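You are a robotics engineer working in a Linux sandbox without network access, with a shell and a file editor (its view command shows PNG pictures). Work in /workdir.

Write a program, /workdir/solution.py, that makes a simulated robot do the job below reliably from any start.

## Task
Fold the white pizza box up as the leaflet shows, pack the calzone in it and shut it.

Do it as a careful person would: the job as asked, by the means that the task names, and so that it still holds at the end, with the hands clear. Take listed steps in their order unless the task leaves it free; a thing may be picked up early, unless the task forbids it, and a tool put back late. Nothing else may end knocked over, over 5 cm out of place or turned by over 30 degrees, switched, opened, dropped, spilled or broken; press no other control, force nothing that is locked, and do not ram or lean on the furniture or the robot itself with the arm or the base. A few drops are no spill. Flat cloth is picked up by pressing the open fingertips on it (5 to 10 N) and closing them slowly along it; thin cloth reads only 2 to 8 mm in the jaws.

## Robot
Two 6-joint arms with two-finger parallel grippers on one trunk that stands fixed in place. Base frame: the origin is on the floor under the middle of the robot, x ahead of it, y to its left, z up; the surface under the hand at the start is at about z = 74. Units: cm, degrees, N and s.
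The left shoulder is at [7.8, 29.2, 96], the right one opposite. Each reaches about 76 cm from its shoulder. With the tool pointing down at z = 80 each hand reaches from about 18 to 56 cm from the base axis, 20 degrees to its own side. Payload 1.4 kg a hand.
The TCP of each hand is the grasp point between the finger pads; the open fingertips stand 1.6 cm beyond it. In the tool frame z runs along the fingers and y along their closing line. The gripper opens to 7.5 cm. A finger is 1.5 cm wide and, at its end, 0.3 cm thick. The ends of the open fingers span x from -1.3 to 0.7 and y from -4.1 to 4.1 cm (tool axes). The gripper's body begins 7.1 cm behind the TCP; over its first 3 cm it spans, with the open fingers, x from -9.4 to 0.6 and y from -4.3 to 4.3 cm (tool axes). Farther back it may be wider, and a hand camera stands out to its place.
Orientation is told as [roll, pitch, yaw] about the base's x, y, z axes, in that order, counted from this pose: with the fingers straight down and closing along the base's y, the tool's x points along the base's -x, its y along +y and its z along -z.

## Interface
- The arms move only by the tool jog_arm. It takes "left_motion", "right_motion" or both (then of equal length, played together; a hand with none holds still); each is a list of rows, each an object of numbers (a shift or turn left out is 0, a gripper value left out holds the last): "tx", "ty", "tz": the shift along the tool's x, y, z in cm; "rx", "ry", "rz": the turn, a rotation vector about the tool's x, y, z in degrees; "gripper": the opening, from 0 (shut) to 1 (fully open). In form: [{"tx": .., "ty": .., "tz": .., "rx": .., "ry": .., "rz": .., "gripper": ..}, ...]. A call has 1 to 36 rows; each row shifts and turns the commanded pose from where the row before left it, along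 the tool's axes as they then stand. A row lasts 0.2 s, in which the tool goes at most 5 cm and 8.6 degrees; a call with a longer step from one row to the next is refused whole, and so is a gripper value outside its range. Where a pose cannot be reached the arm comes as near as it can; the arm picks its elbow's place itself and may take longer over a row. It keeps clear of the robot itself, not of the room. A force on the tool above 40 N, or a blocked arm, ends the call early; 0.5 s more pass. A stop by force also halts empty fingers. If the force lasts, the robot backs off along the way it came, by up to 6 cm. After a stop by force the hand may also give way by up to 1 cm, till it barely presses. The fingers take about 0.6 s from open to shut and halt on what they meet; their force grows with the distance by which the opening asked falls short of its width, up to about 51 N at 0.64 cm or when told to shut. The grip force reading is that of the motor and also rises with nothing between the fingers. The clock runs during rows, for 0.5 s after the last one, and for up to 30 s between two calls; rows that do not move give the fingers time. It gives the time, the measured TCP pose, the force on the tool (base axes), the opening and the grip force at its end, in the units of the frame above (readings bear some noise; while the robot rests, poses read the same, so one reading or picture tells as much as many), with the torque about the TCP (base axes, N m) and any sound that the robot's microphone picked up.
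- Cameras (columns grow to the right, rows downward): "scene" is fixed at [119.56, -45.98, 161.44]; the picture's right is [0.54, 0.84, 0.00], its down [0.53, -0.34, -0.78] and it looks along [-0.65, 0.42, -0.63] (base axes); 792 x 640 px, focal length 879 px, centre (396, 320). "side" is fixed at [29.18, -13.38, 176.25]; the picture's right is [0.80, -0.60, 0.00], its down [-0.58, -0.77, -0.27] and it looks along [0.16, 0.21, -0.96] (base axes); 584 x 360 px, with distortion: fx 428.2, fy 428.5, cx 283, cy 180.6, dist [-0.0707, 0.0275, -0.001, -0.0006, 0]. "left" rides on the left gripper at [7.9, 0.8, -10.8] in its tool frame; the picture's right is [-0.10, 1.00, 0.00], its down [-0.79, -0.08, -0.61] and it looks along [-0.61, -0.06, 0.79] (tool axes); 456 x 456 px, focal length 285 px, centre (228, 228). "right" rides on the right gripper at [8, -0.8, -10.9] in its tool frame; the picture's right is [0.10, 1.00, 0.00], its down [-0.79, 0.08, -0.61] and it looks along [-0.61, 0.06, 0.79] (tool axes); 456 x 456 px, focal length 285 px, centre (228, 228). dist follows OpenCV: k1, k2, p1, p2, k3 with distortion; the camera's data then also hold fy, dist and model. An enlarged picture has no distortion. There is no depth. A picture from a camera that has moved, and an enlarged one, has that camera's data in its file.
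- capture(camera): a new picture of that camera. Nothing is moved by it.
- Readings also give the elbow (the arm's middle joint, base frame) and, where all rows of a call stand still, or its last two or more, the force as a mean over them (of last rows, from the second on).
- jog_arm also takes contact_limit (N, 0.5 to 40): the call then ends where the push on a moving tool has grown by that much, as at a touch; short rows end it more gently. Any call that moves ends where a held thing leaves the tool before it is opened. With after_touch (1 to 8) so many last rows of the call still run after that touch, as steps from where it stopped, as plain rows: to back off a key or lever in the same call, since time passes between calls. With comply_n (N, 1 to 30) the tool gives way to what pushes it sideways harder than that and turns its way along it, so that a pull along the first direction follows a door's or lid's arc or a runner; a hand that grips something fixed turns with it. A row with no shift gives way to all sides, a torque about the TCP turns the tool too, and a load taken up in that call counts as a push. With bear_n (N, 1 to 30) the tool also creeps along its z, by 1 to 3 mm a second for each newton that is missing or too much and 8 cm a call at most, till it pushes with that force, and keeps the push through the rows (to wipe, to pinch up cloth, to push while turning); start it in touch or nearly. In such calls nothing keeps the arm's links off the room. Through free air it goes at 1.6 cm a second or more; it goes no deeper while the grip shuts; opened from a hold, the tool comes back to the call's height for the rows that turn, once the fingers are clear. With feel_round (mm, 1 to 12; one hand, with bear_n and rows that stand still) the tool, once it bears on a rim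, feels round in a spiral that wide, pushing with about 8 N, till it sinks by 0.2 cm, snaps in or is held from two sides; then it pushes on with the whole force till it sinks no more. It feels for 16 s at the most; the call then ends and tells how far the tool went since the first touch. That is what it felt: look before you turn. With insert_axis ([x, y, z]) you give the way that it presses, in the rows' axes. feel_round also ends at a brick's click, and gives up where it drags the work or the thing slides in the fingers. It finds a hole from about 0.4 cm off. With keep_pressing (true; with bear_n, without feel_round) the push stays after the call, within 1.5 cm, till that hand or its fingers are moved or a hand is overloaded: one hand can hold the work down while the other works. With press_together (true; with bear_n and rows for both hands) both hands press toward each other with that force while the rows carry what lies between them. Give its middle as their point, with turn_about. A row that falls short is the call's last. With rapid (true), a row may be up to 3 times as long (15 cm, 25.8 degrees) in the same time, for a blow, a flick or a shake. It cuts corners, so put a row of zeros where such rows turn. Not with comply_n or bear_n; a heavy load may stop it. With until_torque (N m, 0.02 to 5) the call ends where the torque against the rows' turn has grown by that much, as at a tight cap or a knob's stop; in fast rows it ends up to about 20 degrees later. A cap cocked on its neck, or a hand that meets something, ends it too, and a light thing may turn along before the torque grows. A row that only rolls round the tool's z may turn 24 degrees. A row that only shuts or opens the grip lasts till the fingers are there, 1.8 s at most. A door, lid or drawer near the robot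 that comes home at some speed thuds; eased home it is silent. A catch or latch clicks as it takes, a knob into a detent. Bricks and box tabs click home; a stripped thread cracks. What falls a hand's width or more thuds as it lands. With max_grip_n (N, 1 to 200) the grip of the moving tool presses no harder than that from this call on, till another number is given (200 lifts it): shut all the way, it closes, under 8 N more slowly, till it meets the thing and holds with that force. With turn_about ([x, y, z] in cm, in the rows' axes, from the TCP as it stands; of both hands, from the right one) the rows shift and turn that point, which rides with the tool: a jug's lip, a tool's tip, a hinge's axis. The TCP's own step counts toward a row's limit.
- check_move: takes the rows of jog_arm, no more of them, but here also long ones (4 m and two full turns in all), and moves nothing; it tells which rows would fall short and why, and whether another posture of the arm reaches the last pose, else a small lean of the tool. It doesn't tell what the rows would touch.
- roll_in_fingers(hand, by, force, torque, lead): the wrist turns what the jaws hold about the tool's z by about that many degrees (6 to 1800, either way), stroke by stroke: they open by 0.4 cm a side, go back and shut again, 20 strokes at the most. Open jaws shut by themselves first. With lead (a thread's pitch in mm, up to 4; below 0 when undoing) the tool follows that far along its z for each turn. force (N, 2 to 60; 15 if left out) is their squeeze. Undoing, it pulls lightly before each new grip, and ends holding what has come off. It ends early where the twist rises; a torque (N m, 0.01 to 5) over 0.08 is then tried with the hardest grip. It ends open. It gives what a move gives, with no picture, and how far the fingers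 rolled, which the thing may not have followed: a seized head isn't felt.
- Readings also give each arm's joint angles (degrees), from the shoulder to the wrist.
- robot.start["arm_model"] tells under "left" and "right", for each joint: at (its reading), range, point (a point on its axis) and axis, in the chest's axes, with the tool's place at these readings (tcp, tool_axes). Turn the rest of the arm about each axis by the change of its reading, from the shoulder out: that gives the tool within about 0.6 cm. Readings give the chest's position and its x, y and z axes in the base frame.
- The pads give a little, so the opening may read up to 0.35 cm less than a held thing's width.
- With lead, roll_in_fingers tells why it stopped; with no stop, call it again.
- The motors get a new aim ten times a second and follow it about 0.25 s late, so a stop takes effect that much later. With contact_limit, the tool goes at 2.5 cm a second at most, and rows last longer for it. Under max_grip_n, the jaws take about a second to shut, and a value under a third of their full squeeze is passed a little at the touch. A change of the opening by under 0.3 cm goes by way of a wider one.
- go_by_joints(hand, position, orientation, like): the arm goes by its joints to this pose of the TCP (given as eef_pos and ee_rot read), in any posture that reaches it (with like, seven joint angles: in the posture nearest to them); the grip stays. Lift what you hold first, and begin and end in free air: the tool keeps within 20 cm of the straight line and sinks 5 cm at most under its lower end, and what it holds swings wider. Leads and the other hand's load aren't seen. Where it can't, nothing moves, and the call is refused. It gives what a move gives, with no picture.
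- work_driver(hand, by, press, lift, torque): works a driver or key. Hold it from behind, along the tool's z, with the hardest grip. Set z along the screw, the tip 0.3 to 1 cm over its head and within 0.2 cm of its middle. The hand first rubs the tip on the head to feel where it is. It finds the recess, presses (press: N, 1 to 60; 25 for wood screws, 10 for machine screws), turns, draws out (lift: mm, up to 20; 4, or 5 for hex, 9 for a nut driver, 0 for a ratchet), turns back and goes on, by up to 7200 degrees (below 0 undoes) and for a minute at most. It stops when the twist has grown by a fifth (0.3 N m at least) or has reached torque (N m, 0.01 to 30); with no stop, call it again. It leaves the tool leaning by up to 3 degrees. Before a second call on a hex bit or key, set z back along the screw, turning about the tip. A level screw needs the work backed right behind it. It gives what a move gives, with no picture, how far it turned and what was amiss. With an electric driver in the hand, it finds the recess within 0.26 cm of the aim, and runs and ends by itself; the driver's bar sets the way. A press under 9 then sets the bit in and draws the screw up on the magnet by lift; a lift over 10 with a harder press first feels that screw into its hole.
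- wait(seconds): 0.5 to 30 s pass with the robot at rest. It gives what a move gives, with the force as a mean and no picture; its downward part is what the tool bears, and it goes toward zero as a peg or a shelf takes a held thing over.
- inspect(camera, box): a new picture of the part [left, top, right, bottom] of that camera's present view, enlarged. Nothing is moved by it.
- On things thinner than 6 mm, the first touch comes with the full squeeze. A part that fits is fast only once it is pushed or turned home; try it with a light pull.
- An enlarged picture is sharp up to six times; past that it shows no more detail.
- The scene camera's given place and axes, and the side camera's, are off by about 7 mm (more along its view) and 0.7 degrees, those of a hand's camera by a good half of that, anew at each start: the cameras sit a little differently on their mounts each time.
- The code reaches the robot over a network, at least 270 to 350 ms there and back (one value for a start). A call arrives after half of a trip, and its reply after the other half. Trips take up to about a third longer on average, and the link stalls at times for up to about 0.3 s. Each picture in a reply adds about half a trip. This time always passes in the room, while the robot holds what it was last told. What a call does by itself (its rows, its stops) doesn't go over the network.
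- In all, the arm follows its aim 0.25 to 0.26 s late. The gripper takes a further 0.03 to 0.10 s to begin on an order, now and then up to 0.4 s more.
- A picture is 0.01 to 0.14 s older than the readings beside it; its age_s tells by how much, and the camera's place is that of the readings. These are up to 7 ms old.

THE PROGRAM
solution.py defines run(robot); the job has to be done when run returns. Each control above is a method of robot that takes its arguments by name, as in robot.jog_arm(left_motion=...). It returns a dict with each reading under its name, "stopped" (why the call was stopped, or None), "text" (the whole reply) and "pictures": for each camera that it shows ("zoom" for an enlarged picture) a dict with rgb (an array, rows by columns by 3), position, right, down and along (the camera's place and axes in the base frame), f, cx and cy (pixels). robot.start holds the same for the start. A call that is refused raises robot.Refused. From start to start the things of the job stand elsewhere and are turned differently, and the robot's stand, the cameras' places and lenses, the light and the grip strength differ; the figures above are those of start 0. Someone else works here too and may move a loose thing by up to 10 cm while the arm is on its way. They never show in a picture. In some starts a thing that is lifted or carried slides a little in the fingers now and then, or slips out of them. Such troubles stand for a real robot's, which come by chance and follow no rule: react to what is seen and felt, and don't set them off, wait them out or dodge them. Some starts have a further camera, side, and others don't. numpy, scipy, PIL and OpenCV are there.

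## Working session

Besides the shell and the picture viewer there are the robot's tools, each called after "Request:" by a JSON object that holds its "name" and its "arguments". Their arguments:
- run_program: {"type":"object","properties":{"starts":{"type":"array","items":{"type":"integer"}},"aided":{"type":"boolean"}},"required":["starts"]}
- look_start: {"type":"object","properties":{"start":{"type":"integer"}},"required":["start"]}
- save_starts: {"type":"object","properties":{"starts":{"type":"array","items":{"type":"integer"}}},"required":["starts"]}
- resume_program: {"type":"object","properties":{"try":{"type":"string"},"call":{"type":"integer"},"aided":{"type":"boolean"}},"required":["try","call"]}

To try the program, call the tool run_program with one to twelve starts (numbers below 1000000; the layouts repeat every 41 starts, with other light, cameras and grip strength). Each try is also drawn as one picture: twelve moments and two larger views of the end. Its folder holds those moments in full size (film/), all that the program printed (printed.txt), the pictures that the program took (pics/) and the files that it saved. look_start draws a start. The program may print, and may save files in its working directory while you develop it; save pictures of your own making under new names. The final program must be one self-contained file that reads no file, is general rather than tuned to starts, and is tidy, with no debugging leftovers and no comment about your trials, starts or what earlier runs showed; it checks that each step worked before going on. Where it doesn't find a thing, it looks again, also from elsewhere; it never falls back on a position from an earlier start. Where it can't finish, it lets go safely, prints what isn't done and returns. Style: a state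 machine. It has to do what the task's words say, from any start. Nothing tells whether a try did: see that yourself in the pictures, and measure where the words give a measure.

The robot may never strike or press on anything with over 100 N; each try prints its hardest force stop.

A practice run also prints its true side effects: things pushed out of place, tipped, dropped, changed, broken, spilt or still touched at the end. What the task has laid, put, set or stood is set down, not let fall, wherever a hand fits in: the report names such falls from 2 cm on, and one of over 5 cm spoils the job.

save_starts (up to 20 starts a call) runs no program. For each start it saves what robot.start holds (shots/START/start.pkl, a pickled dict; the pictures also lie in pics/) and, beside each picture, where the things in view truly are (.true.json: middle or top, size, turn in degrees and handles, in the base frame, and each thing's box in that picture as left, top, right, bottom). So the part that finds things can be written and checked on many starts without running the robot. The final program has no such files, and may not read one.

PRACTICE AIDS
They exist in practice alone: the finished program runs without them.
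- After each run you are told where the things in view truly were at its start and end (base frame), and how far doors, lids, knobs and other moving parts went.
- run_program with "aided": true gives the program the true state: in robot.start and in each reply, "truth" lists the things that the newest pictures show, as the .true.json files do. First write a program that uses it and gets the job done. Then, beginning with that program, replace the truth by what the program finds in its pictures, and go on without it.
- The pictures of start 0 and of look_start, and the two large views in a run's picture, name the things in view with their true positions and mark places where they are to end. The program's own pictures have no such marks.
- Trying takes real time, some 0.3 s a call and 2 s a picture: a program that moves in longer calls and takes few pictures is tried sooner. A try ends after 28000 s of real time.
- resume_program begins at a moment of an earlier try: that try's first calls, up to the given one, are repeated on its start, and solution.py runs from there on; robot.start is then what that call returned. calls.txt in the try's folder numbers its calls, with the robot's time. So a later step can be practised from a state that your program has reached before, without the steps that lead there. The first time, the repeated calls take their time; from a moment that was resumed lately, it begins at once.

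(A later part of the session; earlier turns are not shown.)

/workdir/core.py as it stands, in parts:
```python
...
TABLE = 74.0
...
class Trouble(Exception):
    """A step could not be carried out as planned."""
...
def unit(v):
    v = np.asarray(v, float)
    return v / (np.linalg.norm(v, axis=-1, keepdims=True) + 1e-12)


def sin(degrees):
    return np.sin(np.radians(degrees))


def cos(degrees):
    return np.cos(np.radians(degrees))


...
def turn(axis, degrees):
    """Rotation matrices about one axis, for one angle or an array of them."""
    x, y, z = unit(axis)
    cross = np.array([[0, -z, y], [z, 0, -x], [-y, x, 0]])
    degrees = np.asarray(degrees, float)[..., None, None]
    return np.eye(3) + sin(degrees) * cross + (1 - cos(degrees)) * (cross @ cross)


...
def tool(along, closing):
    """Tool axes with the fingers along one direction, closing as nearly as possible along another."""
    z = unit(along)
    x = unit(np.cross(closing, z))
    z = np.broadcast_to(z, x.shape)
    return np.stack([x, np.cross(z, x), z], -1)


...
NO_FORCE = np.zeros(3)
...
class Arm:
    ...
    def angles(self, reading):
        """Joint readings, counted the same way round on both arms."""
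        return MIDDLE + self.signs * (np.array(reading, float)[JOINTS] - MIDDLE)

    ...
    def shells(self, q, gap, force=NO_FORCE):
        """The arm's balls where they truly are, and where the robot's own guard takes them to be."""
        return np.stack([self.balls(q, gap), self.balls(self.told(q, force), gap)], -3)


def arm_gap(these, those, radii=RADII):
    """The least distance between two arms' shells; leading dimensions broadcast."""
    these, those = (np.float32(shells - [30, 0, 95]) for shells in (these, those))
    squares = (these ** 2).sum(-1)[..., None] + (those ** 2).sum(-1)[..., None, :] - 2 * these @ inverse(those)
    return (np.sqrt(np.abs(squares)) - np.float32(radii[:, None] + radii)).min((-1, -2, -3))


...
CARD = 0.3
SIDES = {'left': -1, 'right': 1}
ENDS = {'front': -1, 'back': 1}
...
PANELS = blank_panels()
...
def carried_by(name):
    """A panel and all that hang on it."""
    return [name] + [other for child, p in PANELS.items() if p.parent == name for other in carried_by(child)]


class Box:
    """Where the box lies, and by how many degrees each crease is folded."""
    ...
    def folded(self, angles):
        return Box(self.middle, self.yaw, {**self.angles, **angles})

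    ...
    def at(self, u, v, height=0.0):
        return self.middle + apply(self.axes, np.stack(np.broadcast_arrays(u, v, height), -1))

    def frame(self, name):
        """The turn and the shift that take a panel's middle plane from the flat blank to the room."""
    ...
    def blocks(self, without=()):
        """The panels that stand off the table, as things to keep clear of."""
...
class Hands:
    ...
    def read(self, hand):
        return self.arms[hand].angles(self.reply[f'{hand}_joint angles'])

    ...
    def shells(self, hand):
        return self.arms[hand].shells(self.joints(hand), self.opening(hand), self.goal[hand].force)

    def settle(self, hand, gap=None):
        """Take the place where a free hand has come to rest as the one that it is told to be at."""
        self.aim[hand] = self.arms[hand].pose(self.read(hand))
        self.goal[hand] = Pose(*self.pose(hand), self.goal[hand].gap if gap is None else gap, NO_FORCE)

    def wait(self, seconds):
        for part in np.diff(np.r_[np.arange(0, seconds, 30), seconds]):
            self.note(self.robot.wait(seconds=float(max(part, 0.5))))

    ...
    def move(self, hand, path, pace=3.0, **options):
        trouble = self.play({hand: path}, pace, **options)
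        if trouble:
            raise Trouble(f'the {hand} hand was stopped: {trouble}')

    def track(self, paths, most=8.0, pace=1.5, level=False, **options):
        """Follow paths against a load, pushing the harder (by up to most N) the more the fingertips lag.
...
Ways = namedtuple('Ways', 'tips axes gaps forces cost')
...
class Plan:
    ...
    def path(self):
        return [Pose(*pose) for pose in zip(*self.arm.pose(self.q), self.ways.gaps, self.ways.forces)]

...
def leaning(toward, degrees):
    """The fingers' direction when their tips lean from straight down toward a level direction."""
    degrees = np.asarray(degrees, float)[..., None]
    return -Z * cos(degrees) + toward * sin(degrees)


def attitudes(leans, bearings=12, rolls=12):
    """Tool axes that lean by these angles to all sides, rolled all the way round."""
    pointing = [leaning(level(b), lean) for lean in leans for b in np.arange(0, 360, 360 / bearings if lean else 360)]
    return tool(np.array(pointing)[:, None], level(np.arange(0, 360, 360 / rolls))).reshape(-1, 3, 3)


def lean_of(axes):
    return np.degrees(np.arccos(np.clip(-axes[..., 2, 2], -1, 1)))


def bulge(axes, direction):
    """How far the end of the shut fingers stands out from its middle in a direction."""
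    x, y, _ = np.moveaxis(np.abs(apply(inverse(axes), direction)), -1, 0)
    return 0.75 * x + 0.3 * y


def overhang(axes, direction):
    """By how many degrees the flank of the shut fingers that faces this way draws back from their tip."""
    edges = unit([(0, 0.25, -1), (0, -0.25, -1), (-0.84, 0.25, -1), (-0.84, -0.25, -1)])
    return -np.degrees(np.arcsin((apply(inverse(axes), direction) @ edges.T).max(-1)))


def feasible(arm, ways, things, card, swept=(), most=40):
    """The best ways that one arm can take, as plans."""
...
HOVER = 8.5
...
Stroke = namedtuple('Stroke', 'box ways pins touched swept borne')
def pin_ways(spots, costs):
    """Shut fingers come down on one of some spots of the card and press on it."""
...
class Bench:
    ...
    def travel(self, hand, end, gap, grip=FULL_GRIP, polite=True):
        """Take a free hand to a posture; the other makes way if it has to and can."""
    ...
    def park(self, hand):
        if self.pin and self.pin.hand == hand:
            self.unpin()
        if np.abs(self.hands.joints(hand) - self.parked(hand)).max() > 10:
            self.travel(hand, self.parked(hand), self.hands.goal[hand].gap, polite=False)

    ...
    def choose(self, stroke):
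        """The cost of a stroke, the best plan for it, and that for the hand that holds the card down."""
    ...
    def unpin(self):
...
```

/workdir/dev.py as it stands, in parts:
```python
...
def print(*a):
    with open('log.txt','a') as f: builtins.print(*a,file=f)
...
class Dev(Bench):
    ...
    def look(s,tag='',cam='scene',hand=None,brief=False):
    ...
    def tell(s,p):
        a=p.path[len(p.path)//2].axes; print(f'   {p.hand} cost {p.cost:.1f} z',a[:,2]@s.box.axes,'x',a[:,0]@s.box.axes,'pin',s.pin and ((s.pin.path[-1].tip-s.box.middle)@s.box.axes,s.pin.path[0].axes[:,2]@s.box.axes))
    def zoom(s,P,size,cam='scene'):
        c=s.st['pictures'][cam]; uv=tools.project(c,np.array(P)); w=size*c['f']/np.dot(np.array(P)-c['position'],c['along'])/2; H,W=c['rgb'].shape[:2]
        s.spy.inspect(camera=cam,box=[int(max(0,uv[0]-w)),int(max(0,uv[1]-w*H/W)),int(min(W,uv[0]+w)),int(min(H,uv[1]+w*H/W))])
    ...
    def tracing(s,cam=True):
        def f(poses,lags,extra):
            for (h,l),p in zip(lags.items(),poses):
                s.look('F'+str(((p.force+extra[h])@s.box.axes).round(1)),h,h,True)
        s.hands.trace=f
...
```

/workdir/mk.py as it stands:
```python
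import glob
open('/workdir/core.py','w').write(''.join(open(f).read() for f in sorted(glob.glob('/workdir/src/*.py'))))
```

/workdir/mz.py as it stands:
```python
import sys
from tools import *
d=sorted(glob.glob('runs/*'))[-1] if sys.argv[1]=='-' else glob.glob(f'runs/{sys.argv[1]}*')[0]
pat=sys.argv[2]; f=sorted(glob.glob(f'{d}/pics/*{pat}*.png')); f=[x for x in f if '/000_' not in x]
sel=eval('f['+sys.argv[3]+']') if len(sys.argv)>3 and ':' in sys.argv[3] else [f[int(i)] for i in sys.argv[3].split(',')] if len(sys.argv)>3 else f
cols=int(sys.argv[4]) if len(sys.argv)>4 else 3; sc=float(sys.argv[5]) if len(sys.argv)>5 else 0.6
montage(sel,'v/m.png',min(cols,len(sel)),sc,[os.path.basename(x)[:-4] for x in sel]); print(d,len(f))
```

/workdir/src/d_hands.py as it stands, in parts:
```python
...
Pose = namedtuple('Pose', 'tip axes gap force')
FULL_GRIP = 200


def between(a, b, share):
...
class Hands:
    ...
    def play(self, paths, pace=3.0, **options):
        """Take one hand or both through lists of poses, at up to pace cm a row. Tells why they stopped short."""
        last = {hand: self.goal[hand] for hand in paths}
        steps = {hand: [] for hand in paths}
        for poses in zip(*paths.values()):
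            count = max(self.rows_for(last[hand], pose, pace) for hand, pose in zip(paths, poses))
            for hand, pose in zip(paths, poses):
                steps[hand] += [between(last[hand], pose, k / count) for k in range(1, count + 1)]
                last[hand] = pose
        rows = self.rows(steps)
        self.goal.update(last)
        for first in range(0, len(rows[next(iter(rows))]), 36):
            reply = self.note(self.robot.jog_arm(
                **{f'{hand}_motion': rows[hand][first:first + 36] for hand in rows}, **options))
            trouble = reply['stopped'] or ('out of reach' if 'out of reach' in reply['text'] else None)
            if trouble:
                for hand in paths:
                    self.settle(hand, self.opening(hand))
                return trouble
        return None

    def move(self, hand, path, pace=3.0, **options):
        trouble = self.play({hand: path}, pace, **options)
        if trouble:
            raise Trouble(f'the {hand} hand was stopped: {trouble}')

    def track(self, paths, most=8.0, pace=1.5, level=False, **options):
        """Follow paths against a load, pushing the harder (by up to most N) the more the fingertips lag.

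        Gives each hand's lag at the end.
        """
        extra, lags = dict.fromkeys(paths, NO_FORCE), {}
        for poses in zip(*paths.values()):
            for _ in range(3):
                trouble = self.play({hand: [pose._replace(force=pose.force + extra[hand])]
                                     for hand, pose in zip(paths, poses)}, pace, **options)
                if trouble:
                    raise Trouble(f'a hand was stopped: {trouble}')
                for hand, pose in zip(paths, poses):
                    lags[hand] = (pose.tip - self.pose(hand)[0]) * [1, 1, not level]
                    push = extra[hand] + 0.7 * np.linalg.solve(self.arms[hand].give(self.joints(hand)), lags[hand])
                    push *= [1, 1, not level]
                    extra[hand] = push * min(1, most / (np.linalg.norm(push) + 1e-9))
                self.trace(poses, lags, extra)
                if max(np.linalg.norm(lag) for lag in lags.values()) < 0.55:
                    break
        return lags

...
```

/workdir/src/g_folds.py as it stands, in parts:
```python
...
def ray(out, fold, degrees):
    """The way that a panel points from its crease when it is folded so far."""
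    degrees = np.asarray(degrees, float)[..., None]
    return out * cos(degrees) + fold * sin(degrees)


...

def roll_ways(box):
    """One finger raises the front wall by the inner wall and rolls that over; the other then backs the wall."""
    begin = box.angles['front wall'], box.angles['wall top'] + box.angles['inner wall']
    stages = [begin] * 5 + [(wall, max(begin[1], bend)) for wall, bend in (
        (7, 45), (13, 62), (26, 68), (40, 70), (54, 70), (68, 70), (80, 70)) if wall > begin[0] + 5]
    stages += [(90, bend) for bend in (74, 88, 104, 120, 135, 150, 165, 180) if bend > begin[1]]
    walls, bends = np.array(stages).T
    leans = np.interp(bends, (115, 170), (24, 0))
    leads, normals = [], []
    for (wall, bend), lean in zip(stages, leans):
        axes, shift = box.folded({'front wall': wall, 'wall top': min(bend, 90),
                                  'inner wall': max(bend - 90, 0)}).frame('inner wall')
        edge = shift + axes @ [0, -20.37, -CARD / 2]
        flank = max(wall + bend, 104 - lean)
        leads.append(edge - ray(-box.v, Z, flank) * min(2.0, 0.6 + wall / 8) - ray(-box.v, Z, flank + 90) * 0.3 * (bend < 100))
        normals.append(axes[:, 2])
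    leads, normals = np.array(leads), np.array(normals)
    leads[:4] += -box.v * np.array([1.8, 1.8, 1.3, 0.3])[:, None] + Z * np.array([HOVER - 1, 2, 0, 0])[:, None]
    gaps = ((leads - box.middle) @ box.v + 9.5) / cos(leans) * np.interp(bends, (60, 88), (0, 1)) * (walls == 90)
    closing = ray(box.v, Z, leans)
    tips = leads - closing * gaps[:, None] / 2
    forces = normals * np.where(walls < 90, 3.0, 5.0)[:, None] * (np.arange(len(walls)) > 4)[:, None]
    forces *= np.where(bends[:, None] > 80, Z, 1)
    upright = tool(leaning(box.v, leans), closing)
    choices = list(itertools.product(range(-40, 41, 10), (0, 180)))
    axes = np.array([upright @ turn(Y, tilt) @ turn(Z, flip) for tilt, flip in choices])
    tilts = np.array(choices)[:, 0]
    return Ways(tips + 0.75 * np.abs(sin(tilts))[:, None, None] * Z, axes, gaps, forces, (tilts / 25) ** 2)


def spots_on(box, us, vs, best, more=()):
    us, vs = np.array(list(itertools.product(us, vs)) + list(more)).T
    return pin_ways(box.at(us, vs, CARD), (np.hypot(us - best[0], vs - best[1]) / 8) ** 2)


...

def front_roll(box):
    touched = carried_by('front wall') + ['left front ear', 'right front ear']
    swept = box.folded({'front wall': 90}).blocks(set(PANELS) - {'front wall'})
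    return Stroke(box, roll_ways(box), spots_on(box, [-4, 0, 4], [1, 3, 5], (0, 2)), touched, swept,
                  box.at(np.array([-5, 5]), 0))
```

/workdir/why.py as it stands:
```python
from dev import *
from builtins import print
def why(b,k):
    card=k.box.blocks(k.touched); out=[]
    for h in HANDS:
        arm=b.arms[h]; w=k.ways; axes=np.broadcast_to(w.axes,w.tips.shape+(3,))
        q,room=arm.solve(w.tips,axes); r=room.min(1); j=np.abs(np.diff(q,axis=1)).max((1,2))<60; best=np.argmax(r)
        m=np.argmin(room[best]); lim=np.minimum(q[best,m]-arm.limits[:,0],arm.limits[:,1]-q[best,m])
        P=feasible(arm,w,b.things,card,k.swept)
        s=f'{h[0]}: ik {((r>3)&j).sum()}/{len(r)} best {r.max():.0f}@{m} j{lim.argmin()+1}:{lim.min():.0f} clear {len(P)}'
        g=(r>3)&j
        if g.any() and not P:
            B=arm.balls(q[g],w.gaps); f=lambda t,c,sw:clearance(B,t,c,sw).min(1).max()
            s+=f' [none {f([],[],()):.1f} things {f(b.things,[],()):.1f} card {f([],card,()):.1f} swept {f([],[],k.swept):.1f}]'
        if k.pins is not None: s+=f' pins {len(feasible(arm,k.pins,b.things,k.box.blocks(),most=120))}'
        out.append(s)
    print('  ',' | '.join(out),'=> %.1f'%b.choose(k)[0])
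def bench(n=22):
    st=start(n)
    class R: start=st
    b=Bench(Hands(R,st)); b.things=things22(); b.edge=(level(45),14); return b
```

```bash
cd /workdir && python3 - <<'E'
def cut(f,a,b,new):
    s=open(f).read(); i=s.index(a); j=s.index(b,i) if b else len(s); open(f,'w').write(s[:i]+new+s[j:])
f='src/g_folds.py'
cut(f,"def roll_ways","def spots_on",'''def inner_edge(box, wall, bend):
    """The middle of the inner wall's edge, with the front wall raised and the inner wall bent from it so far."""
    top = np.interp(bend, (0, 90, 180), (0, 18, 90))
    axes, shift = box.folded({'front wall': wall, 'wall top': top, 'inner wall': bend - top}).frame('inner wall')
    return shift + axes @ [0, -20.37, -CARD / 2]


def bend_of(box):
    return box.angles['wall top'] + box.angles['inner wall']


def raise_ways(box, places=(0, -3, 3)):
    """Shut fingers wedge in deep under the inner wall and lift the front wall by it."""
    wall, bend = box.angles['front wall'], bend_of(box)
    walls = np.r_[[wall] * 5, [angle for angle in (6, 13, 22, 35, 50, 65, 80, 92) if angle > wall + 3]]
    bends = np.r_[[bend] * 4, np.maximum(np.interp(walls[4:], (0, 22), (44, 60)), bend + 4)]
    axes = attitudes((15, 25, 35, 45, 55))
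    wedge = overhang(axes, box.v)
    axes, wedge = axes[wedge > 8], wedge[wedge > 8]
    flank = np.maximum(walls + bends, 90 - wedge[:, None])
    facing = ray(-box.v, Z, flank + 90)
    edges = np.array([inner_edge(box, *stage) for stage in zip(walls, bends)])
    lap = np.minimum((edges[:, 2] - TABLE - 0.5 - bulge(axes, -Z)[:, None]) / sin(flank), 3.7)
    tips = edges - ray(-box.v, Z, flank) * lap[..., None] - facing * bulge(axes[:, None], facing)[..., None]
    tips[:, :4] += -box.v * np.array([1.8, 1.8, 1.3, 0.3])[:, None] + Z * np.array([HOVER, 2, 0, 0])[:, None]
    forces = ray(-box.v, Z, walls + 110) * np.interp(walls, (0, 13), (2, 4.5))[:, None] * (np.arange(len(walls)) > 4)[:, None]
    tips = tips + (box.u * np.array(places)[:, None])[:, None, None]
    cost = ((wedge - 22) / 15) ** 2 + (lean_of(axes) / 45) ** 2 + (np.array(places)[:, None] / 5) ** 2
    return Ways(tips.reshape(-1, len(forces), 3), np.tile(axes, (len(places), 1, 1))[:, None], np.zeros(len(forces)),
                forces, cost.ravel())


def roll_ways(box):
    """One finger rolls the inner wall over the ears and down, while the other comes to back the front wall."""
    begin = box.angles['front wall'], bend_of(box)
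    stages = [begin] * 4 + [(wall, max(begin[1], bend)) for wall, bend in ((65, 50), (78, 60)) if wall > begin[0] + 5]
    stages += [(90, bend) for bend in (70, 85, 100, 115, 130, 145, 160, 172, 180) if bend > begin[1]]
    walls, bends = np.array(stages).T
    leans = np.interp(bends, (115, 170), (20, 0))
    flank = np.maximum(walls + bends, 104 - leans)
    leads = np.array([inner_edge(box, *stage) for stage in stages]) - ray(-box.v, Z, flank) * 2.1
    leads -= ray(-box.v, Z, flank + 90) * 0.3 * (bends < 100)[:, None]
    leads[:3] -= ray(-box.v, Z, flank[0] + 90) * 1.8
    leads[:2] += Z * np.array([5, 2])[:, None]
    gaps = ((leads - box.middle) @ box.v + 9.5) / cos(leans) * np.interp(bends, (60, 85), (0, 1)) * (walls == 90)
    closing = ray(box.v, Z, leans)
    tips = leads - closing * gaps[:, None] / 2
    forces = ray(-box.v, Z, walls + bends + 90) * np.where(walls < 90, 3.0, 6.0)[:, None] * (np.arange(len(walls)) > 3)[:, None]
    forces *= np.where(bends[:, None] > 80, Z, 1)
    upright = tool(leaning(box.v, leans), closing)
    choices = list(itertools.product(range(-40, 41, 10), (0, 180)))
    axes = np.array([upright @ turn(Y, tilt) @ turn(Z, flip) for tilt, flip in choices])
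    tilts = np.array(choices)[:, 0]
    return Ways(tips + 0.75 * np.abs(sin(tilts))[:, None, None] * Z, axes, gaps, forces, (tilts / 25) ** 2)


''')
cut(f,"def front_roll",None,'''def front_stroke(box, ways):
    touched = carried_by('front wall') + ['left front ear', 'right front ear']
    swept = box.folded({'front wall': 90}).blocks(set(PANELS) - {'front wall'})
    return Stroke(box, ways(box), spots_on(box, [-4, 0, 4], [1, 3, 5], (0, 2)), touched, swept,
                  box.at(np.array([-5, 5]), 0))
''')
E
python3 mk.py; cat > solution.py <<'E'
import sys; sys.path.insert(0,'/workdir')
from dev import *
def run(robot):
    b=Dev(robot,base=338); H=b.hands
    try:
        p=b.begin(front_stroke(b.box,raise_ways)); b.tell(p); h=p.hand; P=p.path; b.look('at start'); b.tracing()
        H.move(h,P[1:2]); H.settle(h); H.move(h,P[2:5],1.0); b.look('in',h,h); H.track({h:P[5:]},5); H.wait(10)
        back=[q._replace(force=NO_FORCE,tip=q.tip-unit(q.force)*.3) for q in P[:-6:-1]]
        H.move(h,back+[back[-1]._replace(tip=back[-1].tip+Z*3-b.box.v*3)],1.8); H.settle(h); b.look('raised')
        if b.box.angles['front wall']<35: return
        p=b.begin(front_stroke(b.box,roll_ways)); b.tell(p); h=p.hand; P=p.path; b.look('at start')
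        H.move(h,P[1:2]); H.settle(h); H.move(h,P[2:4],1.0); H.track({h:P[4:]},6,max_grip_n=25); b.zoom(b.box.at(0,-8,3),30)
        H.move(h,[H.goal[h]._replace(gap=0)]*5,max_grip_n=40); b.look('squeezed',h,h)
        H.move(h,[P[-1]._replace(gap=3,force=NO_FORCE)]*3+[P[-1]._replace(gap=3,force=NO_FORCE,tip=P[-1].tip+Z*8)]); H.settle(h); b.look('done'); b.zoom(b.box.at(0,-8,3),30)
        b.unpin()
    except Trouble as e: print('TROUBLE',e)
E
python3 - <<'E'
from why import *
b=bench(); b.box=Box((38.1,3.8),39.4,{'wall top':3,'inner wall':26,'left side':84,'right side':85,**{f'{s} {e} ear':93 for s in SIDES for e in ENDS}})
why(b,front_stroke(b.box,raise_ways)); p=b.choose(front_stroke(b.box,raise_ways))[1]; print(np.array([(q.tip-b.box.middle)@b.box.axes for q in p.path])[:,1:].T)
B=b.box.folded({'front wall':55,'inner wall':35}); why(b,front_stroke(B,roll_ways)); p=b.choose(front_stroke(B,roll_ways))[1]; print(np.array([np.r_[(q.tip-b.box.middle)@b.box.axes,q.gap] for q in p.path])[:,1:].T)
E
```

```text
   l: ik 0/360 best -189@0 j4:-9 clear 0 pins 120 | r: ik 66/360 best 38@0 j5:43 clear 14 pins 120 => 1.0
[[-21.86 -21.86 -21.36 -20.36 -18.96 -18.05 -16.97 -15.76 -14.7  -13.08 -11.18  -9.16  -7.58]
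 [  9.14   2.64   0.64   0.64   0.64   1.28   2.58   3.91   5.3    6.53   7.24   7.39   7.1 ]]
   l: ik 0/18 best -92@0 j4:-22 clear 0 pins 120 | r: ik 3/18 best 33@0 j5:60 clear 3 pins 120 => 1.2
[[-14.58 -14.58 -14.58 -12.78 -10.64  -8.21  -6.85  -7.68  -7.62  -7.66  -7.82  -8.07  -8.4   -8.7   -8.92]
 [ 13.61  10.61   8.61   8.51   8.9    8.7    7.62   6.41   5.22   4.37   3.79   3.3    2.92   2.69   2.57]
 [ -0.    -0.    -0.    -0.    -0.     0.     1.41   3.88   4.01   3.91   3.48   2.9    2.21   1.59   1.16]]
```

Request:
{"name": "resume_program", "arguments": {"try": "040_start22", "call": 338, "aided": true}}

```text
start 22: the program ran to its end; ended at 871 s after 77 calls; force stops 0; side effects: takeout box is still touched; takeout box front is still touched; takeout box inner is still touched; picture: runs/042_start22/film.png
truly, at the start (base frame, cm): white pizza box middle [38.5, 2.6, 74.1], turned 48.0 degrees; calzone middle [62.6, -18.0, 76.7], turned -144.0 degrees; white pizza box inside top [38.4, 2.7, 74.3], turned 48.0 degrees; white pizza box back wall middle [29.8, 10.5, 74.1], turned to -0.0 degrees (shut 90.0, open 0.0); white pizza box right back ear middle [37.4, 18.9, 74.1], turned to 0.0 degrees (shut 90.0, open 0.0); white pizza box lid middle [21.4, 18.1, 74.1], turned to 0.0 degrees (shut 90.0, open 0.0); white pizza box right lid wing middle [28.1, 26.0, 74.1], turned to 0.0 degrees (shut 90.0, open 0.0); white pizza box left back ear middle [22.2, 2.1, 74.1], turned to 0.0 degrees (shut 90.0, open 0.0); white pizza box right side middle [46.1, 11.0, 74.1], turned to 0.0 degrees (shut 90.0, open 0.0); white pizza box left lid wing middle [14.2, 10.7, 74.1], turned to 0.0 degrees (shut 90.0, open 0.0); white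 pizza box left side middle [30.9, -5.8, 74.1], turned to 0.0 degrees (shut 90.0, open 0.0); white pizza box left front ear middle [39.6, -13.7, 74.1], turned to -0.0 degrees (shut 90.0, open 0.0); white pizza box lid flap middle [13.4, 25.4, 74.1], turned to 0.0 degrees (shut 90.0, open 0.0); white pizza box front wall middle [47.3, -5.4, 74.1], turned to -0.0 degrees (shut 90.0, open 0.0); white pizza box right front ear middle [54.8, 3.1, 74.1], turned to -0.0 degrees (shut 90.0, open 0.0); white pizza box wall top middle [49.5, -7.4, 74.1], turned to -0.0 degrees (shut 90.0, open 0.0)
truly, at the end (base frame, cm): white pizza box middle [38.1, 3.8, 74.1], turned 39.0 degrees; calzone middle [62.6, -18.0, 76.7], turned -144.0 degrees; white pizza box inside top [37.9, 3.9, 74.3], turned 39.0 degrees; white pizza box wall top middle [43.8, -3.2, 79.8], turned to 16.7 degrees (shut 90.0, open 0.0); white pizza box inner wall middle [42.8, -2.0, 77.9], turned to 128.7 degrees (shut 90.0, open 0.0); white pizza box front wall middle [43.9, -3.3, 76.8], turned to 90.4 degrees (shut 90.0, open 0.0); white pizza box left front ear middle [39.1, -6.8, 77.0], turned to 89.9 degrees (shut 90.0, open 0.0); white pizza box right front ear middle [48.2, 0.7, 77.0], turned to 89.9 degrees (shut 90.0, open 0.0); white pizza box left back ear middle [28.0, 6.8, 77.0], turned to 91.9 degrees (shut 90.0, open 0.0); white pizza box back wall middle [30.6, 12.9, 74.2], turned to 0.0 degrees (shut 90.0, open 0.0); white pizza box right side middle [44.9, 9.4, 76.8], turned to 86.6 degrees (shut 90.0, open 0.0); white pizza box left side middle [31.2, -1.8, 76.8], turned to 86.6 degrees (shut 90.0, open 0.0); white pizza box lid middle [23.4, 21.7, 74.2], turned to -0.0 degrees (shut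 90.0, open 0.0); white pizza box right lid wing middle [31.1, 28.4, 74.2], turned to 0.1 degrees (shut 90.0, open 0.0); white pizza box left lid wing middle [15.2, 15.4, 74.2], turned to 0.1 degrees (shut 90.0, open 0.0); serving board middle [62.6, -17.9, 74.6], turned 126.0 degrees
truly, parts that move: white pizza box back wall turns from 90 (shut) to 0 (open) degrees: -0 at the start, -0.1 to 0.1 on the way, 0 at the end; white pizza box right back ear turns from 90 (shut) to 0 (open) degrees: 0 at the start, 0 to 95.6 on the way, 95.5 at the end; white pizza box lid turns from 90 (shut) to 0 (open) degrees: 0 at the start, -0.1 to 0.1 on the way, -0 at the end; white pizza box right lid wing turns from 90 (shut) to 0 (open) degrees: 0 at the start, 0 to 0.1 on the way, 0.1 at the end; white pizza box left back ear turns from 90 (shut) to 0 (open) degrees: 0 at the start, 0 to 92 on the way, 91.9 at the end; white pizza box right side turns from 90 (shut) to 0 (open) degrees: 0 at the start, 0 to 86.6 on the way, 86.6 at the end; white pizza box left lid wing turns from 90 (shut) to 0 (open) degrees: 0 at the start, 0 to 0.1 on the way, 0.1 at the end; white pizza box left side turns from 90 (shut) to 0 (open) degrees: 0 at the start, 0 to 86.6 on the way, 86.6 at the end
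```

```bash
cd /workdir; ./lg | cut -c1-190; python3 mz.py - zoom : 2 0.8
```

```text
/workdir/runs/042_start22
#339 t775   box(38.1,3.8,39.4,0) wt=3 iw=26 ls=84 lfe=93 lbe=92 rs=85 rfe=93 rbe=96
   right cost 1.0 z [ 0.27  0.33 -0.91] x [0.15 0.91 0.37] pin (array([-0. ,  3. ,  0.3]), array([ 0.,  0., -1.]))
#344 t787 at start  box(38.1,3.8,39.4,0) wt=3 iw=26 ls=84 lfe=93 lbe=92 rs=85 rfe=93 rbe=96
#347 t791 in r tip(-3.3 -19.5 0.4) goal(-3.0 -18.9 0.6) F(4 -6 -1) g0.0 box(38.1,3.8,39.4,0) wt=4 iw=28 ls=84 lfe=93 lbe=92 rs=85 rfe=93 rbe=96
#349 F[0.6 2.  1.5] tip [ -2.8 -18.4   1.9] lag [-0.2  0.4 -0.6] fw=1 wt=8 iw=40 
#351 F[0.7 2.5 0.7] tip [ -2.7 -18.4   1.7] lag [-0.3  0.4 -0.4] fw=0 iw=42 
#353 F[ 0.8  2.9 -0.2] tip [ -2.7 -18.3   1.7] lag [-0.3  0.2 -0.4] iw=42 
#355 F[0.2 3.4 0.4] tip [ -2.6 -16.6   3. ] lag [-0.4 -0.3 -0.4] fw=3 wt=13 iw=55 
#357 F[-0.2  2.9  0. ] tip [ -2.7 -16.6   3. ] lag [-0.3 -0.4 -0.4]  
#359 F[-0.6  2.4 -0.3] tip [ -2.7 -16.7   2.9] lag [-0.3 -0.3 -0.3] iw=54 
#361 F[-1.2  3.3  0.3] tip [ -2.8 -16.2   3.6] lag [-0.2  0.4  0.3] fw=9 
#363 F[-1.6  3.6  1. ] tip [ -2.9 -16.    3.6] lag [-0.1  0.3  0.3] fw=10 
#365 F[-1.6  4.   1.1] tip [ -3.3 -14.5   4.9] lag [ 0.3 -0.2  0.4] fw=27 wt=15 iw=56 
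#367 F[-1.1  3.8  1.2] tip [ -3.4 -14.5   5. ] lag [ 0.5 -0.2  0.3] fw=29 iw=54 
#369 F[-0.7  3.6  1.2] tip [ -3.3 -14.5   5.1] lag [ 0.3 -0.2  0.2] fw=31 wt=13 iw=50 
#371 F[-0.7  3.6  0.6] tip [ -3.2 -12.7   6.4] lag [ 0.2 -0.4  0.2] fw=50 iw=48 
#373 F[-0.8  2.8  0.1] tip [ -3.3 -10.5   7. ] lag [ 0.3 -0.7  0.2] fw=70 wt=11 iw=45 
#375 F[-0.9  1.7  0.6] tip [ -3.3 -10.5   7.1] lag [ 0.3 -0.7  0.2] fw=71 wt=11 iw=43 
#377 F[-0.7  1.2  0.8] tip [ -3.2 -10.8   7.1] lag [ 0.3 -0.4  0.1] wt=9 iw=39 
#379 F[-0.1  1.5 -0.7] tip [-3.3 -9.3  7.3] lag [0.3 0.1 0.1] fw=82 
#381 F[ 0.5  1.8 -1.7] tip [-3.3 -7.9  6.9] lag [0.4 0.3 0.2] fw=91 wt=12 iw=45 
#384 t833 raised  box(38.1,3.8,39.5,0) fw=52 wt=5 iw=29 ls=84 lfe=93 lbe=92 rs=85 rfe=93 rbe=96
   right cost 0.6 z [ 0.34  0.32 -0.88] x [-0.94  0.12 -0.32] pin (array([-0.  ,  3.  ,  0.47]), array([ 0.03, -0.34, -0.94]))
#390 t846 at start  box(38.1,3.8,39.5,0) fw=52 wt=5 iw=29 ls=84 lfe=93 lbe=92 rs=85 rfe=93 rbe=96
#394 F[-0.6  1.3  0.9] tip [-0.4 -9.7  8. ] lag [ 0.4 -0.9  0.9] fw=77 wt=6 iw=32 
#396 F[-0.9  0.1  2.2] tip [-0.3 -9.8  8.4] lag [ 0.3 -0.8  0.5] fw=75 
#398 F[-1.  -0.2  2.5] tip [ -0.1 -10.4   8.8] lag [ 0.1 -0.3  0.1] fw=72 
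#400 F[-0.8  0.1  1.7] tip [-0.1 -9.   8.5] lag [0.1 0.8 0.2] fw=81 
#402 F[-0.8  0.5  1.9] tip [-0.  -8.6  8.6] lag [0.  0.4 0.1] fw=83 
#404 F[-0.6  1.  -1.5] tip [-0.1 -7.1  7.5] lag [0.1 0.3 0.1] fw=91 wt=12 iw=47 
#406 F[-0.3 -1.1 -2.3] tip [-0.1 -7.6  6.5] lag [ 0.1 -0.1 -0.1] wt=15 iw=58 
#408 F[ 0.2 -1.  -3.1] tip [-0.1 -7.6  5.5] lag [ 0.1 -0.  -0.3] wt=15 iw=73 
#410 F[ 0.4 -0.8 -2.7] tip [-0.1 -7.8  4.3] lag [0.1 0.1 0. ] fw=89 iw=93 
#412 F[-0.1 -1.  -1.1] tip [ 0.2 -7.8  3.6] lag [-0.2 -0.   0.2] fw=87 wt=13 iw=113 ls=86 lfe=89 rfe=89 
#414 F[-0.2 -1.  -0.1] tip [ 0.2 -8.   3.4] lag [-0.1 -0.1 -0.1] fw=89 wt=12 iw=122 
  !! 415 ['stopped in row 2 (right hand): the held thing left the tool; the commanded pose is now the measured one']
TROUBLE a hand was stopped: stopped in row 2 (right hand): the held thing left the tool; the commanded pose is now the measured oneTraceback (most recent call last):
  File "/workdir/mz.py", line 7, in <module>
    montage(sel,'v/m.png',min(cols,len(sel)),sc,[os.path.basename(x)[:-4] for x in sel]); print(d,len(f))
    ~~~~~~~^^^^^^^^^^^^^^^^^^^^^^^^^^^^^^^^^^^^^^^^^^^^^^^^^^^^^^^^^^^^^^^^^^^^^^^^^^^^^
  File "/workdir/tools.py", line 6, in montage
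    h=max(i.shape[0] for i in ims); w=max(i.shape[1] for i in ims)
ValueError: max() iterable argument is empty
```

```bash
cd /workdir && python3 - <<'E'
def cut(f,a,b,new):
    s=open(f).read(); i=s.index(a); j=s.index(b,i) if b else len(s); open(f,'w').write(s[:i]+new+s[j:])
f='src/d_hands.py'
cut(f,"    def move(self","    def track(",'''    def move(self, hand, path, pace=3.0, **options):
        trouble = self.play({hand: path}, pace, **options)
        if trouble and SLIPPED in trouble:
            trouble = self.play({hand: path[-1:]}, pace, **options)
        if trouble and SLIPPED not in trouble:
            raise Trouble(f'the {hand} hand was stopped: {trouble}')

''')
s=open(f).read().replace("FULL_GRIP = 200\n","FULL_GRIP = 200\nSLIPPED = 'left the tool'\n").replace("""                if trouble:
                    raise Trouble(f'a hand""","""                if trouble and SLIPPED not in trouble:
                    raise Trouble(f'a hand""")
open(f,'w').write(s)
E
python3 mk.py; cat > solution.py <<'E'
import sys; sys.path.insert(0,'/workdir')
from dev import *
def run(robot):
    b=Dev(robot,base=414); H=b.hands
    try:
        B=b.box.folded({'front wall':52,'wall top':5,'inner wall':29}); p=b.choose(front_stroke(B,roll_ways))[1]; h=p.hand; P=p.path; b.tracing()
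        H.goal[h]=H.goal[h]._replace(gap=P[-4].gap)
        H.track({h:P[-4:]},6,max_grip_n=25); b.zoom(b.box.at(0,-8,3),22)
        for g in (25,40,200):
            H.move(h,[H.goal[h]._replace(gap=0)]*6,max_grip_n=g); b.look(f'squeezed {g}',h,h)
        H.move(h,[P[-1]._replace(gap=3,force=NO_FORCE)]*3+[P[-1]._replace(gap=3,force=NO_FORCE,tip=P[-1].tip+Z*8)]); H.settle(h); b.look('done'); b.zoom(b.box.at(0,-8,3),22)
    except Trouble as e: print('TROUBLE',e)
E
```

```text
(no output)
```

Request:
{"name": "resume_program", "arguments": {"try": "042_start22", "call": 414, "aided": true}}

```text
start 22: the program ran to its end; ended at 890 s after 19 calls; force stops 0; side effects: none; picture: runs/043_start22/film.png
truly, at the start (base frame, cm): white pizza box middle [38.5, 2.6, 74.1], turned 48.0 degrees; calzone middle [62.6, -18.0, 76.7], turned -144.0 degrees; white pizza box inside top [38.4, 2.7, 74.3], turned 48.0 degrees; white pizza box back wall middle [29.8, 10.5, 74.1], turned to -0.0 degrees (shut 90.0, open 0.0); white pizza box right back ear middle [37.4, 18.9, 74.1], turned to 0.0 degrees (shut 90.0, open 0.0); white pizza box lid middle [21.4, 18.1, 74.1], turned to 0.0 degrees (shut 90.0, open 0.0); white pizza box right lid wing middle [28.1, 26.0, 74.1], turned to 0.0 degrees (shut 90.0, open 0.0); white pizza box left back ear middle [22.2, 2.1, 74.1], turned to 0.0 degrees (shut 90.0, open 0.0); white pizza box right side middle [46.1, 11.0, 74.1], turned to 0.0 degrees (shut 90.0, open 0.0); white pizza box left lid wing middle [14.2, 10.7, 74.1], turned to 0.0 degrees (shut 90.0, open 0.0); white pizza box left side middle [30.9, -5.8, 74.1], turned to 0.0 degrees (shut 90.0, open 0.0); white pizza box left front ear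 middle [39.6, -13.7, 74.1], turned to -0.0 degrees (shut 90.0, open 0.0); white pizza box lid flap middle [13.4, 25.4, 74.1], turned to 0.0 degrees (shut 90.0, open 0.0); white pizza box front wall middle [47.3, -5.4, 74.1], turned to -0.0 degrees (shut 90.0, open 0.0); white pizza box right front ear middle [54.8, 3.1, 74.1], turned to -0.0 degrees (shut 90.0, open 0.0); white pizza box wall top middle [49.5, -7.4, 74.1], turned to -0.0 degrees (shut 90.0, open 0.0)
truly, at the end (base frame, cm): white pizza box middle [38.5, 3.0, 74.2], turned 39.0 degrees; calzone middle [62.6, -18.0, 76.7], turned -144.0 degrees; white pizza box inside top [38.4, 3.1, 74.3], turned 39.0 degrees; white pizza box inner wall middle [44.8, -4.9, 80.0], turned to 74.3 degrees (shut 90.0, open 0.0); white pizza box left back ear middle [28.5, 6.2, 76.9], turned to 91.8 degrees (shut 90.0, open 0.0); white pizza box back wall middle [31.1, 12.2, 74.2], turned to -0.0 degrees (shut 90.0, open 0.0); white pizza box wall top middle [46.3, -6.7, 78.7], turned to 31.8 degrees (shut 90.0, open 0.0); white pizza box right side middle [45.3, 8.4, 76.8], turned to 88.3 degrees (shut 90.0, open 0.0); white pizza box left side middle [31.7, -2.5, 76.8], turned to 88.3 degrees (shut 90.0, open 0.0); white pizza box front wall middle [45.2, -5.5, 76.3], turned to 52.2 degrees (shut 90.0, open 0.0); white pizza box left front ear middle [39.5, -7.6, 76.9], turned to 89.4 degrees (shut 90.0, open 0.0); white pizza box right front ear middle [48.6, -0.3, 76.9], turned to 89.4 degrees (shut 90.0, open 0.0); white pizza box lid middle [24.0, 21.0, 74.1], turned to 0.0 degrees (shut 90.0, open 0.0); white pizza box right lid wing middle [31.8, 27.7, 74.2], turned to 0.1 degrees (shut 90.0, open 0.0); white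 pizza box left lid wing middle [15.8, 14.9, 74.2], turned to 0.1 degrees (shut 90.0, open 0.0); serving board middle [62.6, -17.9, 74.6], turned 126.0 degrees
truly, parts that move: white pizza box back wall turns from 90 (shut) to 0 (open) degrees: -0 at the start, -0.1 to 0.4 on the way, -0 at the end; white pizza box right back ear turns from 90 (shut) to 0 (open) degrees: 0 at the start, 0 to 95.6 on the way, 95.5 at the end; white pizza box lid turns from 90 (shut) to 0 (open) degrees: 0 at the start, -0.1 to 0.1 on the way, 0 at the end; white pizza box right lid wing turns from 90 (shut) to 0 (open) degrees: 0 at the start, 0 to 0.1 on the way, 0.1 at the end; white pizza box left back ear turns from 90 (shut) to 0 (open) degrees: 0 at the start, 0 to 92 on the way, 91.8 at the end; white pizza box right side turns from 90 (shut) to 0 (open) degrees: 0 at the start, 0 to 88.3 on the way, 88.3 at the end; white pizza box left lid wing turns from 90 (shut) to 0 (open) degrees: 0 at the start, 0 to 0.1 on the way, 0.1 at the end; white pizza box left side turns from 90 (shut) to 0 (open) degrees: 0 at the start, 0 to 88.3 on the way, 88.3 at the end
```

```bash
cd /workdir; ./lg | cut -c1-190; python3 mz.py - zoom : 2 0.8
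```

```text
/workdir/runs/043_start22
#415 t869   box(38.1,3.8,39.2,0) fw=89 wt=12 iw=125 ls=86 lfe=90 lbe=92 rs=86 rfe=90 rbe=96
#417 F[-0.5  0.2 -2.6] tip [ 0.1 -8.3  3.1] lag [-0.1  0.2  0.2] wt=12 iw=128 
  !! 418 ['stopped in row 2 (right hand): the held thing left the tool; the commanded pose is now the measured one']
#419 F[-1.2 -0.   0.1] tip [ 0.  -8.3  2.5] lag [0. 0. 0.] wt=28 iw=126 ls=88 rs=88 
#421 F[-1.4 -0.1  1.8] tip [ 0.1 -8.5  2.5] lag [-0.  -0.1  0.2] wt=36 
#423 F[-1.4 -0.2  2.6] tip [ 0.  -8.8  2.6] lag [ 0. -0. -0.] wt=48 iw=124 
#426 t881 squeezed 25 r tip(0.1 -9.0 2.7) goal(0.1 -8.8 2.6) F(3 -0 0) g0.86 box(38.1,3.7,39.2,0) fw=91 wt=57 iw=122 ls=88 lfe=90 lbe=92 rs=88 rfe=90 rbe=96
#428 t883 squeezed 40 r tip(0.0 -9.0 2.7) goal(0.1 -8.8 2.6) F(1 -0 0) g0.84 box(38.1,3.7,39.2,0) fw=90 wt=58 iw=122 ls=88 lfe=90 lbe=92 rs=88 rfe=90 rbe=96
#430 t886 squeezed 200 r tip(0.0 -9.0 2.7) goal(0.1 -8.8 2.6) F(2 -0 1) g0.81 box(38.1,3.7,39.2,0) fw=90 wt=58 iw=122 ls=88 lfe=90 lbe=92 rs=88 rfe=90 rbe=96
#432 t888 done  box(38.5,3.0,38.6,0) fw=52 wt=32 iw=74 ls=88 lfe=89 lbe=92 rs=88 rfe=89 rbe=96
runs/043_start22 2
```

View /workdir/v/m.png

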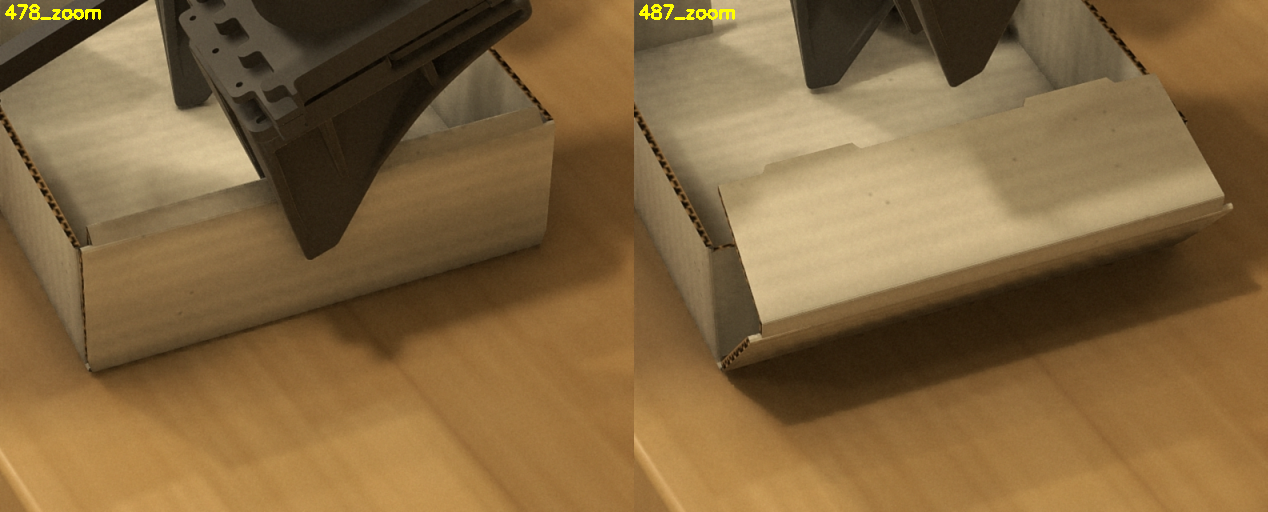

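```bash
cd /workdir && cat > solution.py <<'E'
import sys; sys.path.insert(0,'/workdir')
from dev import *
def run(robot):
    b=Dev(robot,base=426); H=b.hands; h='right'
    try:
        print(H.reply['text'][:1500])
        g=H.goal['left']; H.move('left',[g._replace(gap=0,tip=g.tip+Z*13)]); H.settle('left'); b.park('left')
        H.goal[h]=g=H.goal[h]._replace(gap=0); b.look('alone',h,h)
        for f in (10,20,28):
            H.move(h,[g._replace(force=-Z*f)]*3,1,max_grip_n=15); b.look(f'push {f}',h,h)
        H.move(h,[g]*2,1); b.look('eased',h,h)
        R=turn(b.box.u,-35); print('z',(R@g.axes[:,2])@b.box.axes)
        t=g._replace(axes=R@g.axes,tip=b.box.at(0,-8.34-.8*cos(35),3.0+.8*sin(35)))
        H.move(h,[t]*2,1); b.look('tilted',h,h)
        for f in (10,20,28):
            H.move(h,[t._replace(force=-Z*f)]*3,1); b.look(f'push {f}',h,h)
        b.zoom(b.box.at(0,-8,3),22)
        H.move(h,[t._replace(gap=4)]*5+[t._replace(gap=4,tip=t.tip-t.axes[:,2]*6+Z*3)],2); b.look('done'); b.zoom(b.box.at(0,-8,3),22)
    except Trouble as e: print('TROUBLE',e)
E
```

```text
(no output)
```

Request:
{"name": "resume_program", "arguments": {"try": "043_start22", "call": 426, "aided": true}}

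```text
start 22: the program ran to its end; ended at 914 s after 24 calls; force stops 0; side effects: takeout box front is still touched; takeout box inner is still touched; picture: runs/044_start22/film.png
truly, at the start (base frame, cm): white pizza box middle [38.5, 2.6, 74.1], turned 48.0 degrees; calzone middle [62.6, -18.0, 76.7], turned -144.0 degrees; white pizza box inside top [38.4, 2.7, 74.3], turned 48.0 degrees; white pizza box back wall middle [29.8, 10.5, 74.1], turned to -0.0 degrees (shut 90.0, open 0.0); white pizza box right back ear middle [37.4, 18.9, 74.1], turned to 0.0 degrees (shut 90.0, open 0.0); white pizza box lid middle [21.4, 18.1, 74.1], turned to 0.0 degrees (shut 90.0, open 0.0); white pizza box right lid wing middle [28.1, 26.0, 74.1], turned to 0.0 degrees (shut 90.0, open 0.0); white pizza box left back ear middle [22.2, 2.1, 74.1], turned to 0.0 degrees (shut 90.0, open 0.0); white pizza box right side middle [46.1, 11.0, 74.1], turned to 0.0 degrees (shut 90.0, open 0.0); white pizza box left lid wing middle [14.2, 10.7, 74.1], turned to 0.0 degrees (shut 90.0, open 0.0); white pizza box left side middle [30.9, -5.8, 74.1], turned to 0.0 degrees (shut 90.0, open 0.0); white pizza box left front ear middle [39.6, -13.7, 74.1], turned to -0.0 degrees (shut 90.0, open 0.0); white pizza box lid flap middle [13.4, 25.4, 74.1], turned to 0.0 degrees (shut 90.0, open 0.0); white pizza box front wall middle [47.3, -5.4, 74.1], turned to -0.0 degrees (shut 90.0, open 0.0); white pizza box right front ear middle [54.8, 3.1, 74.1], turned to -0.0 degrees (shut 90.0, open 0.0); white pizza box wall top middle [49.5, -7.4, 74.1], turned to -0.0 degrees (shut 90.0, open 0.0)
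truly, at the end (base frame, cm): white pizza box middle [35.1, 4.0, 81.2], turned 38.0 degrees; calzone middle [62.6, -18.0, 76.7], turned -144.0 degrees; white pizza box inside top [35.0, 4.2, 81.3], turned 38.0 degrees; white pizza box inner wall middle [39.1, -1.0, 86.7], turned to 115.0 degrees (shut 90.0, open 0.0); white pizza box front wall middle [40.2, -2.3, 86.3], turned to 88.8 degrees (shut 90.0, open 0.0); white pizza box wall top middle [39.6, -1.5, 89.0], turned to 39.8 degrees (shut 90.0, open 0.0); white pizza box left front ear middle [35.4, -5.6, 86.3], turned to 89.5 degrees (shut 90.0, open 0.0); white pizza box left side middle [27.8, -0.8, 83.9], turned to 88.3 degrees (shut 90.0, open 0.0); white pizza box right side middle [41.5, 10.0, 83.7], turned to 88.3 degrees (shut 90.0, open 0.0); white pizza box left back ear middle [24.9, 7.6, 81.5], turned to 91.7 degrees (shut 90.0, open 0.0); white pizza box right back ear middle [34.1, 14.7, 81.4], turned to 95.5 degrees (shut 90.0, open 0.0); white pizza box back wall middle [28.0, 13.0, 78.1], turned to 3.7 degrees (shut 90.0, open 0.0); white pizza box right lid wing middle [28.9, 28.3, 76.1], turned to 0.2 degrees (shut 90.0, open 0.0); white pizza box lid middle [21.1, 21.7, 76.2], turned to 3.4 degrees (shut 90.0, open 0.0); serving board middle [62.6, -17.9, 74.6], turned 126.0 degrees; white pizza box lid flap middle [14.4, 30.1, 74.6], turned to 0.3 degrees (shut 90.0, open 0.0)
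truly, parts that move: white pizza box back wall turns from 90 (shut) to 0 (open) degrees: -0 at the start, -0 to 8.4 on the way, 3.7 at the end; white pizza box right back ear turns from 90 (shut) to 0 (open) degrees: 0 at the start, 0 to 95.5 on the way, 95.5 at the end; white pizza box lid turns from 90 (shut) to 0 (open) degrees: 0 at the start, -0.1 to 3.4 on the way, 3.4 at the end; white pizza box right lid wing turns from 90 (shut) to 0 (open) degrees: 0 at the start, 0 to 0.2 on the way, 0.2 at the end; white pizza box left back ear turns from 90 (shut) to 0 (open) degrees: 0 at the start, 0 to 91.9 on the way, 91.7 at the end; white pizza box right side turns from 90 (shut) to 0 (open) degrees: 0 at the start, 0 to 88.3 on the way, 88.3 at the end; white pizza box left lid wing turns from 90 (shut) to 0 (open) degrees: 0 at the start, 0 to 0.1 on the way, 0.1 at the end; white pizza box left side turns from 90 (shut) to 0 (open) degrees: 0 at the start, 0 to 88.3 on the way, 88.3 at the end
```

```bash
cd /workdir; ./lg | cut -c1-190 | sed 's/ ls=.*//' ; python3 mz.py - zoom : 2 0.6
```

```text
/workdir/runs/044_start22
#427 t881   box(38.1,3.7,39.2,0) fw=90 wt=58 iw=122
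taken
#430 t886 alone r tip(0.0 -9.0 2.7) goal(0.1 -9.0 2.7) F(2 0 -1) g0.84 box(38.1,3.7,39.2,0) fw=90 wt=58 iw=121
#432 t888 push 10 r tip(-0.1 -9.0 2.4) goal(0.3 -9.0 2.7) F(2 -1 9) g0.86 box(37.9,3.6,39.0,0) fw=90 wt=59 iw=120
#434 t891 push 20 r tip(-0.2 -9.0 2.3) goal(0.3 -9.0 2.7) F(1 0 19) g0.86 box(37.9,3.6,39.0,0) fw=90 wt=60 iw=120
#436 t893 push 28 r tip(-0.8 -9.2 1.8) goal(0.3 -9.0 2.7) F(0 0 26) g0.86 box(37.9,3.6,39.0,0) fw=90 wt=60 iw=119
#438 t896 eased r tip(0.1 -8.9 2.6) goal(0.3 -9.0 2.7) F(-1 0 0) g0.86 box(38.0,3.6,39.0,0) fw=90 wt=60 iw=119
z [ 0.34 -0.55 -0.76]
#440 t900 tilted r tip(0.1 -9.0 5.1) goal(-0.8 -9.4 3.5) F(-5 -2 6) g2.05 box(38.1,4.2,41.0,8) fw=90 wt=61 iw=119 bw=8
#442 t902 push 10 r tip(0.0 -9.4 2.7) goal(0.1 -10.1 3.5) F(0 -2 9) g2.32 box(37.3,4.5,38.1,0) fw=90 wt=61 iw=119
#444 t905 push 20 r tip(-0.1 -9.4 2.5) goal(0.1 -10.1 3.5) F(3 0 18) g2.35 box(37.3,4.5,38.1,0) fw=90 wt=61 iw=119
#446 t907 push 28 r tip(-0.4 -9.5 2.2) goal(0.2 -10.2 3.5) F(0 -2 26) g2.35 box(37.2,4.5,38.1,0) fw=90 wt=61 iw=119
#449 t912 done  box(35.1,4.0,38.0,16) fw=89 wt=40 iw=115 bw=4 l=3
runs/044_start22 2
```

```bash
cd /workdir && cat > solution.py <<'E'
import sys; sys.path.insert(0,'/workdir')
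from dev import *
def run(robot):
    b=Dev(robot,base=430); H=b.hands; h='right'
    try:
        H.goal[h]=g=H.goal[h]._replace(gap=0)
        us=np.array([7.,6,5]); w=pin_ways(b.box.at(us,-8.7,5.9),us*0)
        w=w._replace(cost=w.cost+8*(w.axes[:,0,:,0]@b.box.u)**2)
        P=[p for p in feasible(b.arms['left'],w,b.things,[],most=600) if arm_gap(p.shells[1:],H.shells(h)).min()>0.3]
        print(len(P)); p=P[0]; b.tell(p); P=p.path; print((P[2].tip-b.box.middle)@b.box.axes)
        b.pin=type('P',(),{'hand':'right','path':P})
        b.travel('left',p.q[1],0); H.track({'left':[P[2]._replace(tip=P[2].tip+Z*.5)]},4); b.look('over','left','left')
        H.move(h,[g._replace(gap=0.95)]*4,max_grip_n=15); b.look('loose',h,h)
        for f in (8,16,24,32):
            H.move('left',[P[2]._replace(force=-Z*f)]*3,1); b.look(f'push {f}','left','left')
        b.zoom(b.box.at(0,-8,3),25)
        H.move(h,[g._replace(gap=3)]*4); b.look('open',h,h)
        H.move('left',[P[2],P[1]],1); b.look('done'); b.zoom(b.box.at(0,-8,3),25)
    except Trouble as e: print('TROUBLE',e)
E
```

```text
(no output)
```

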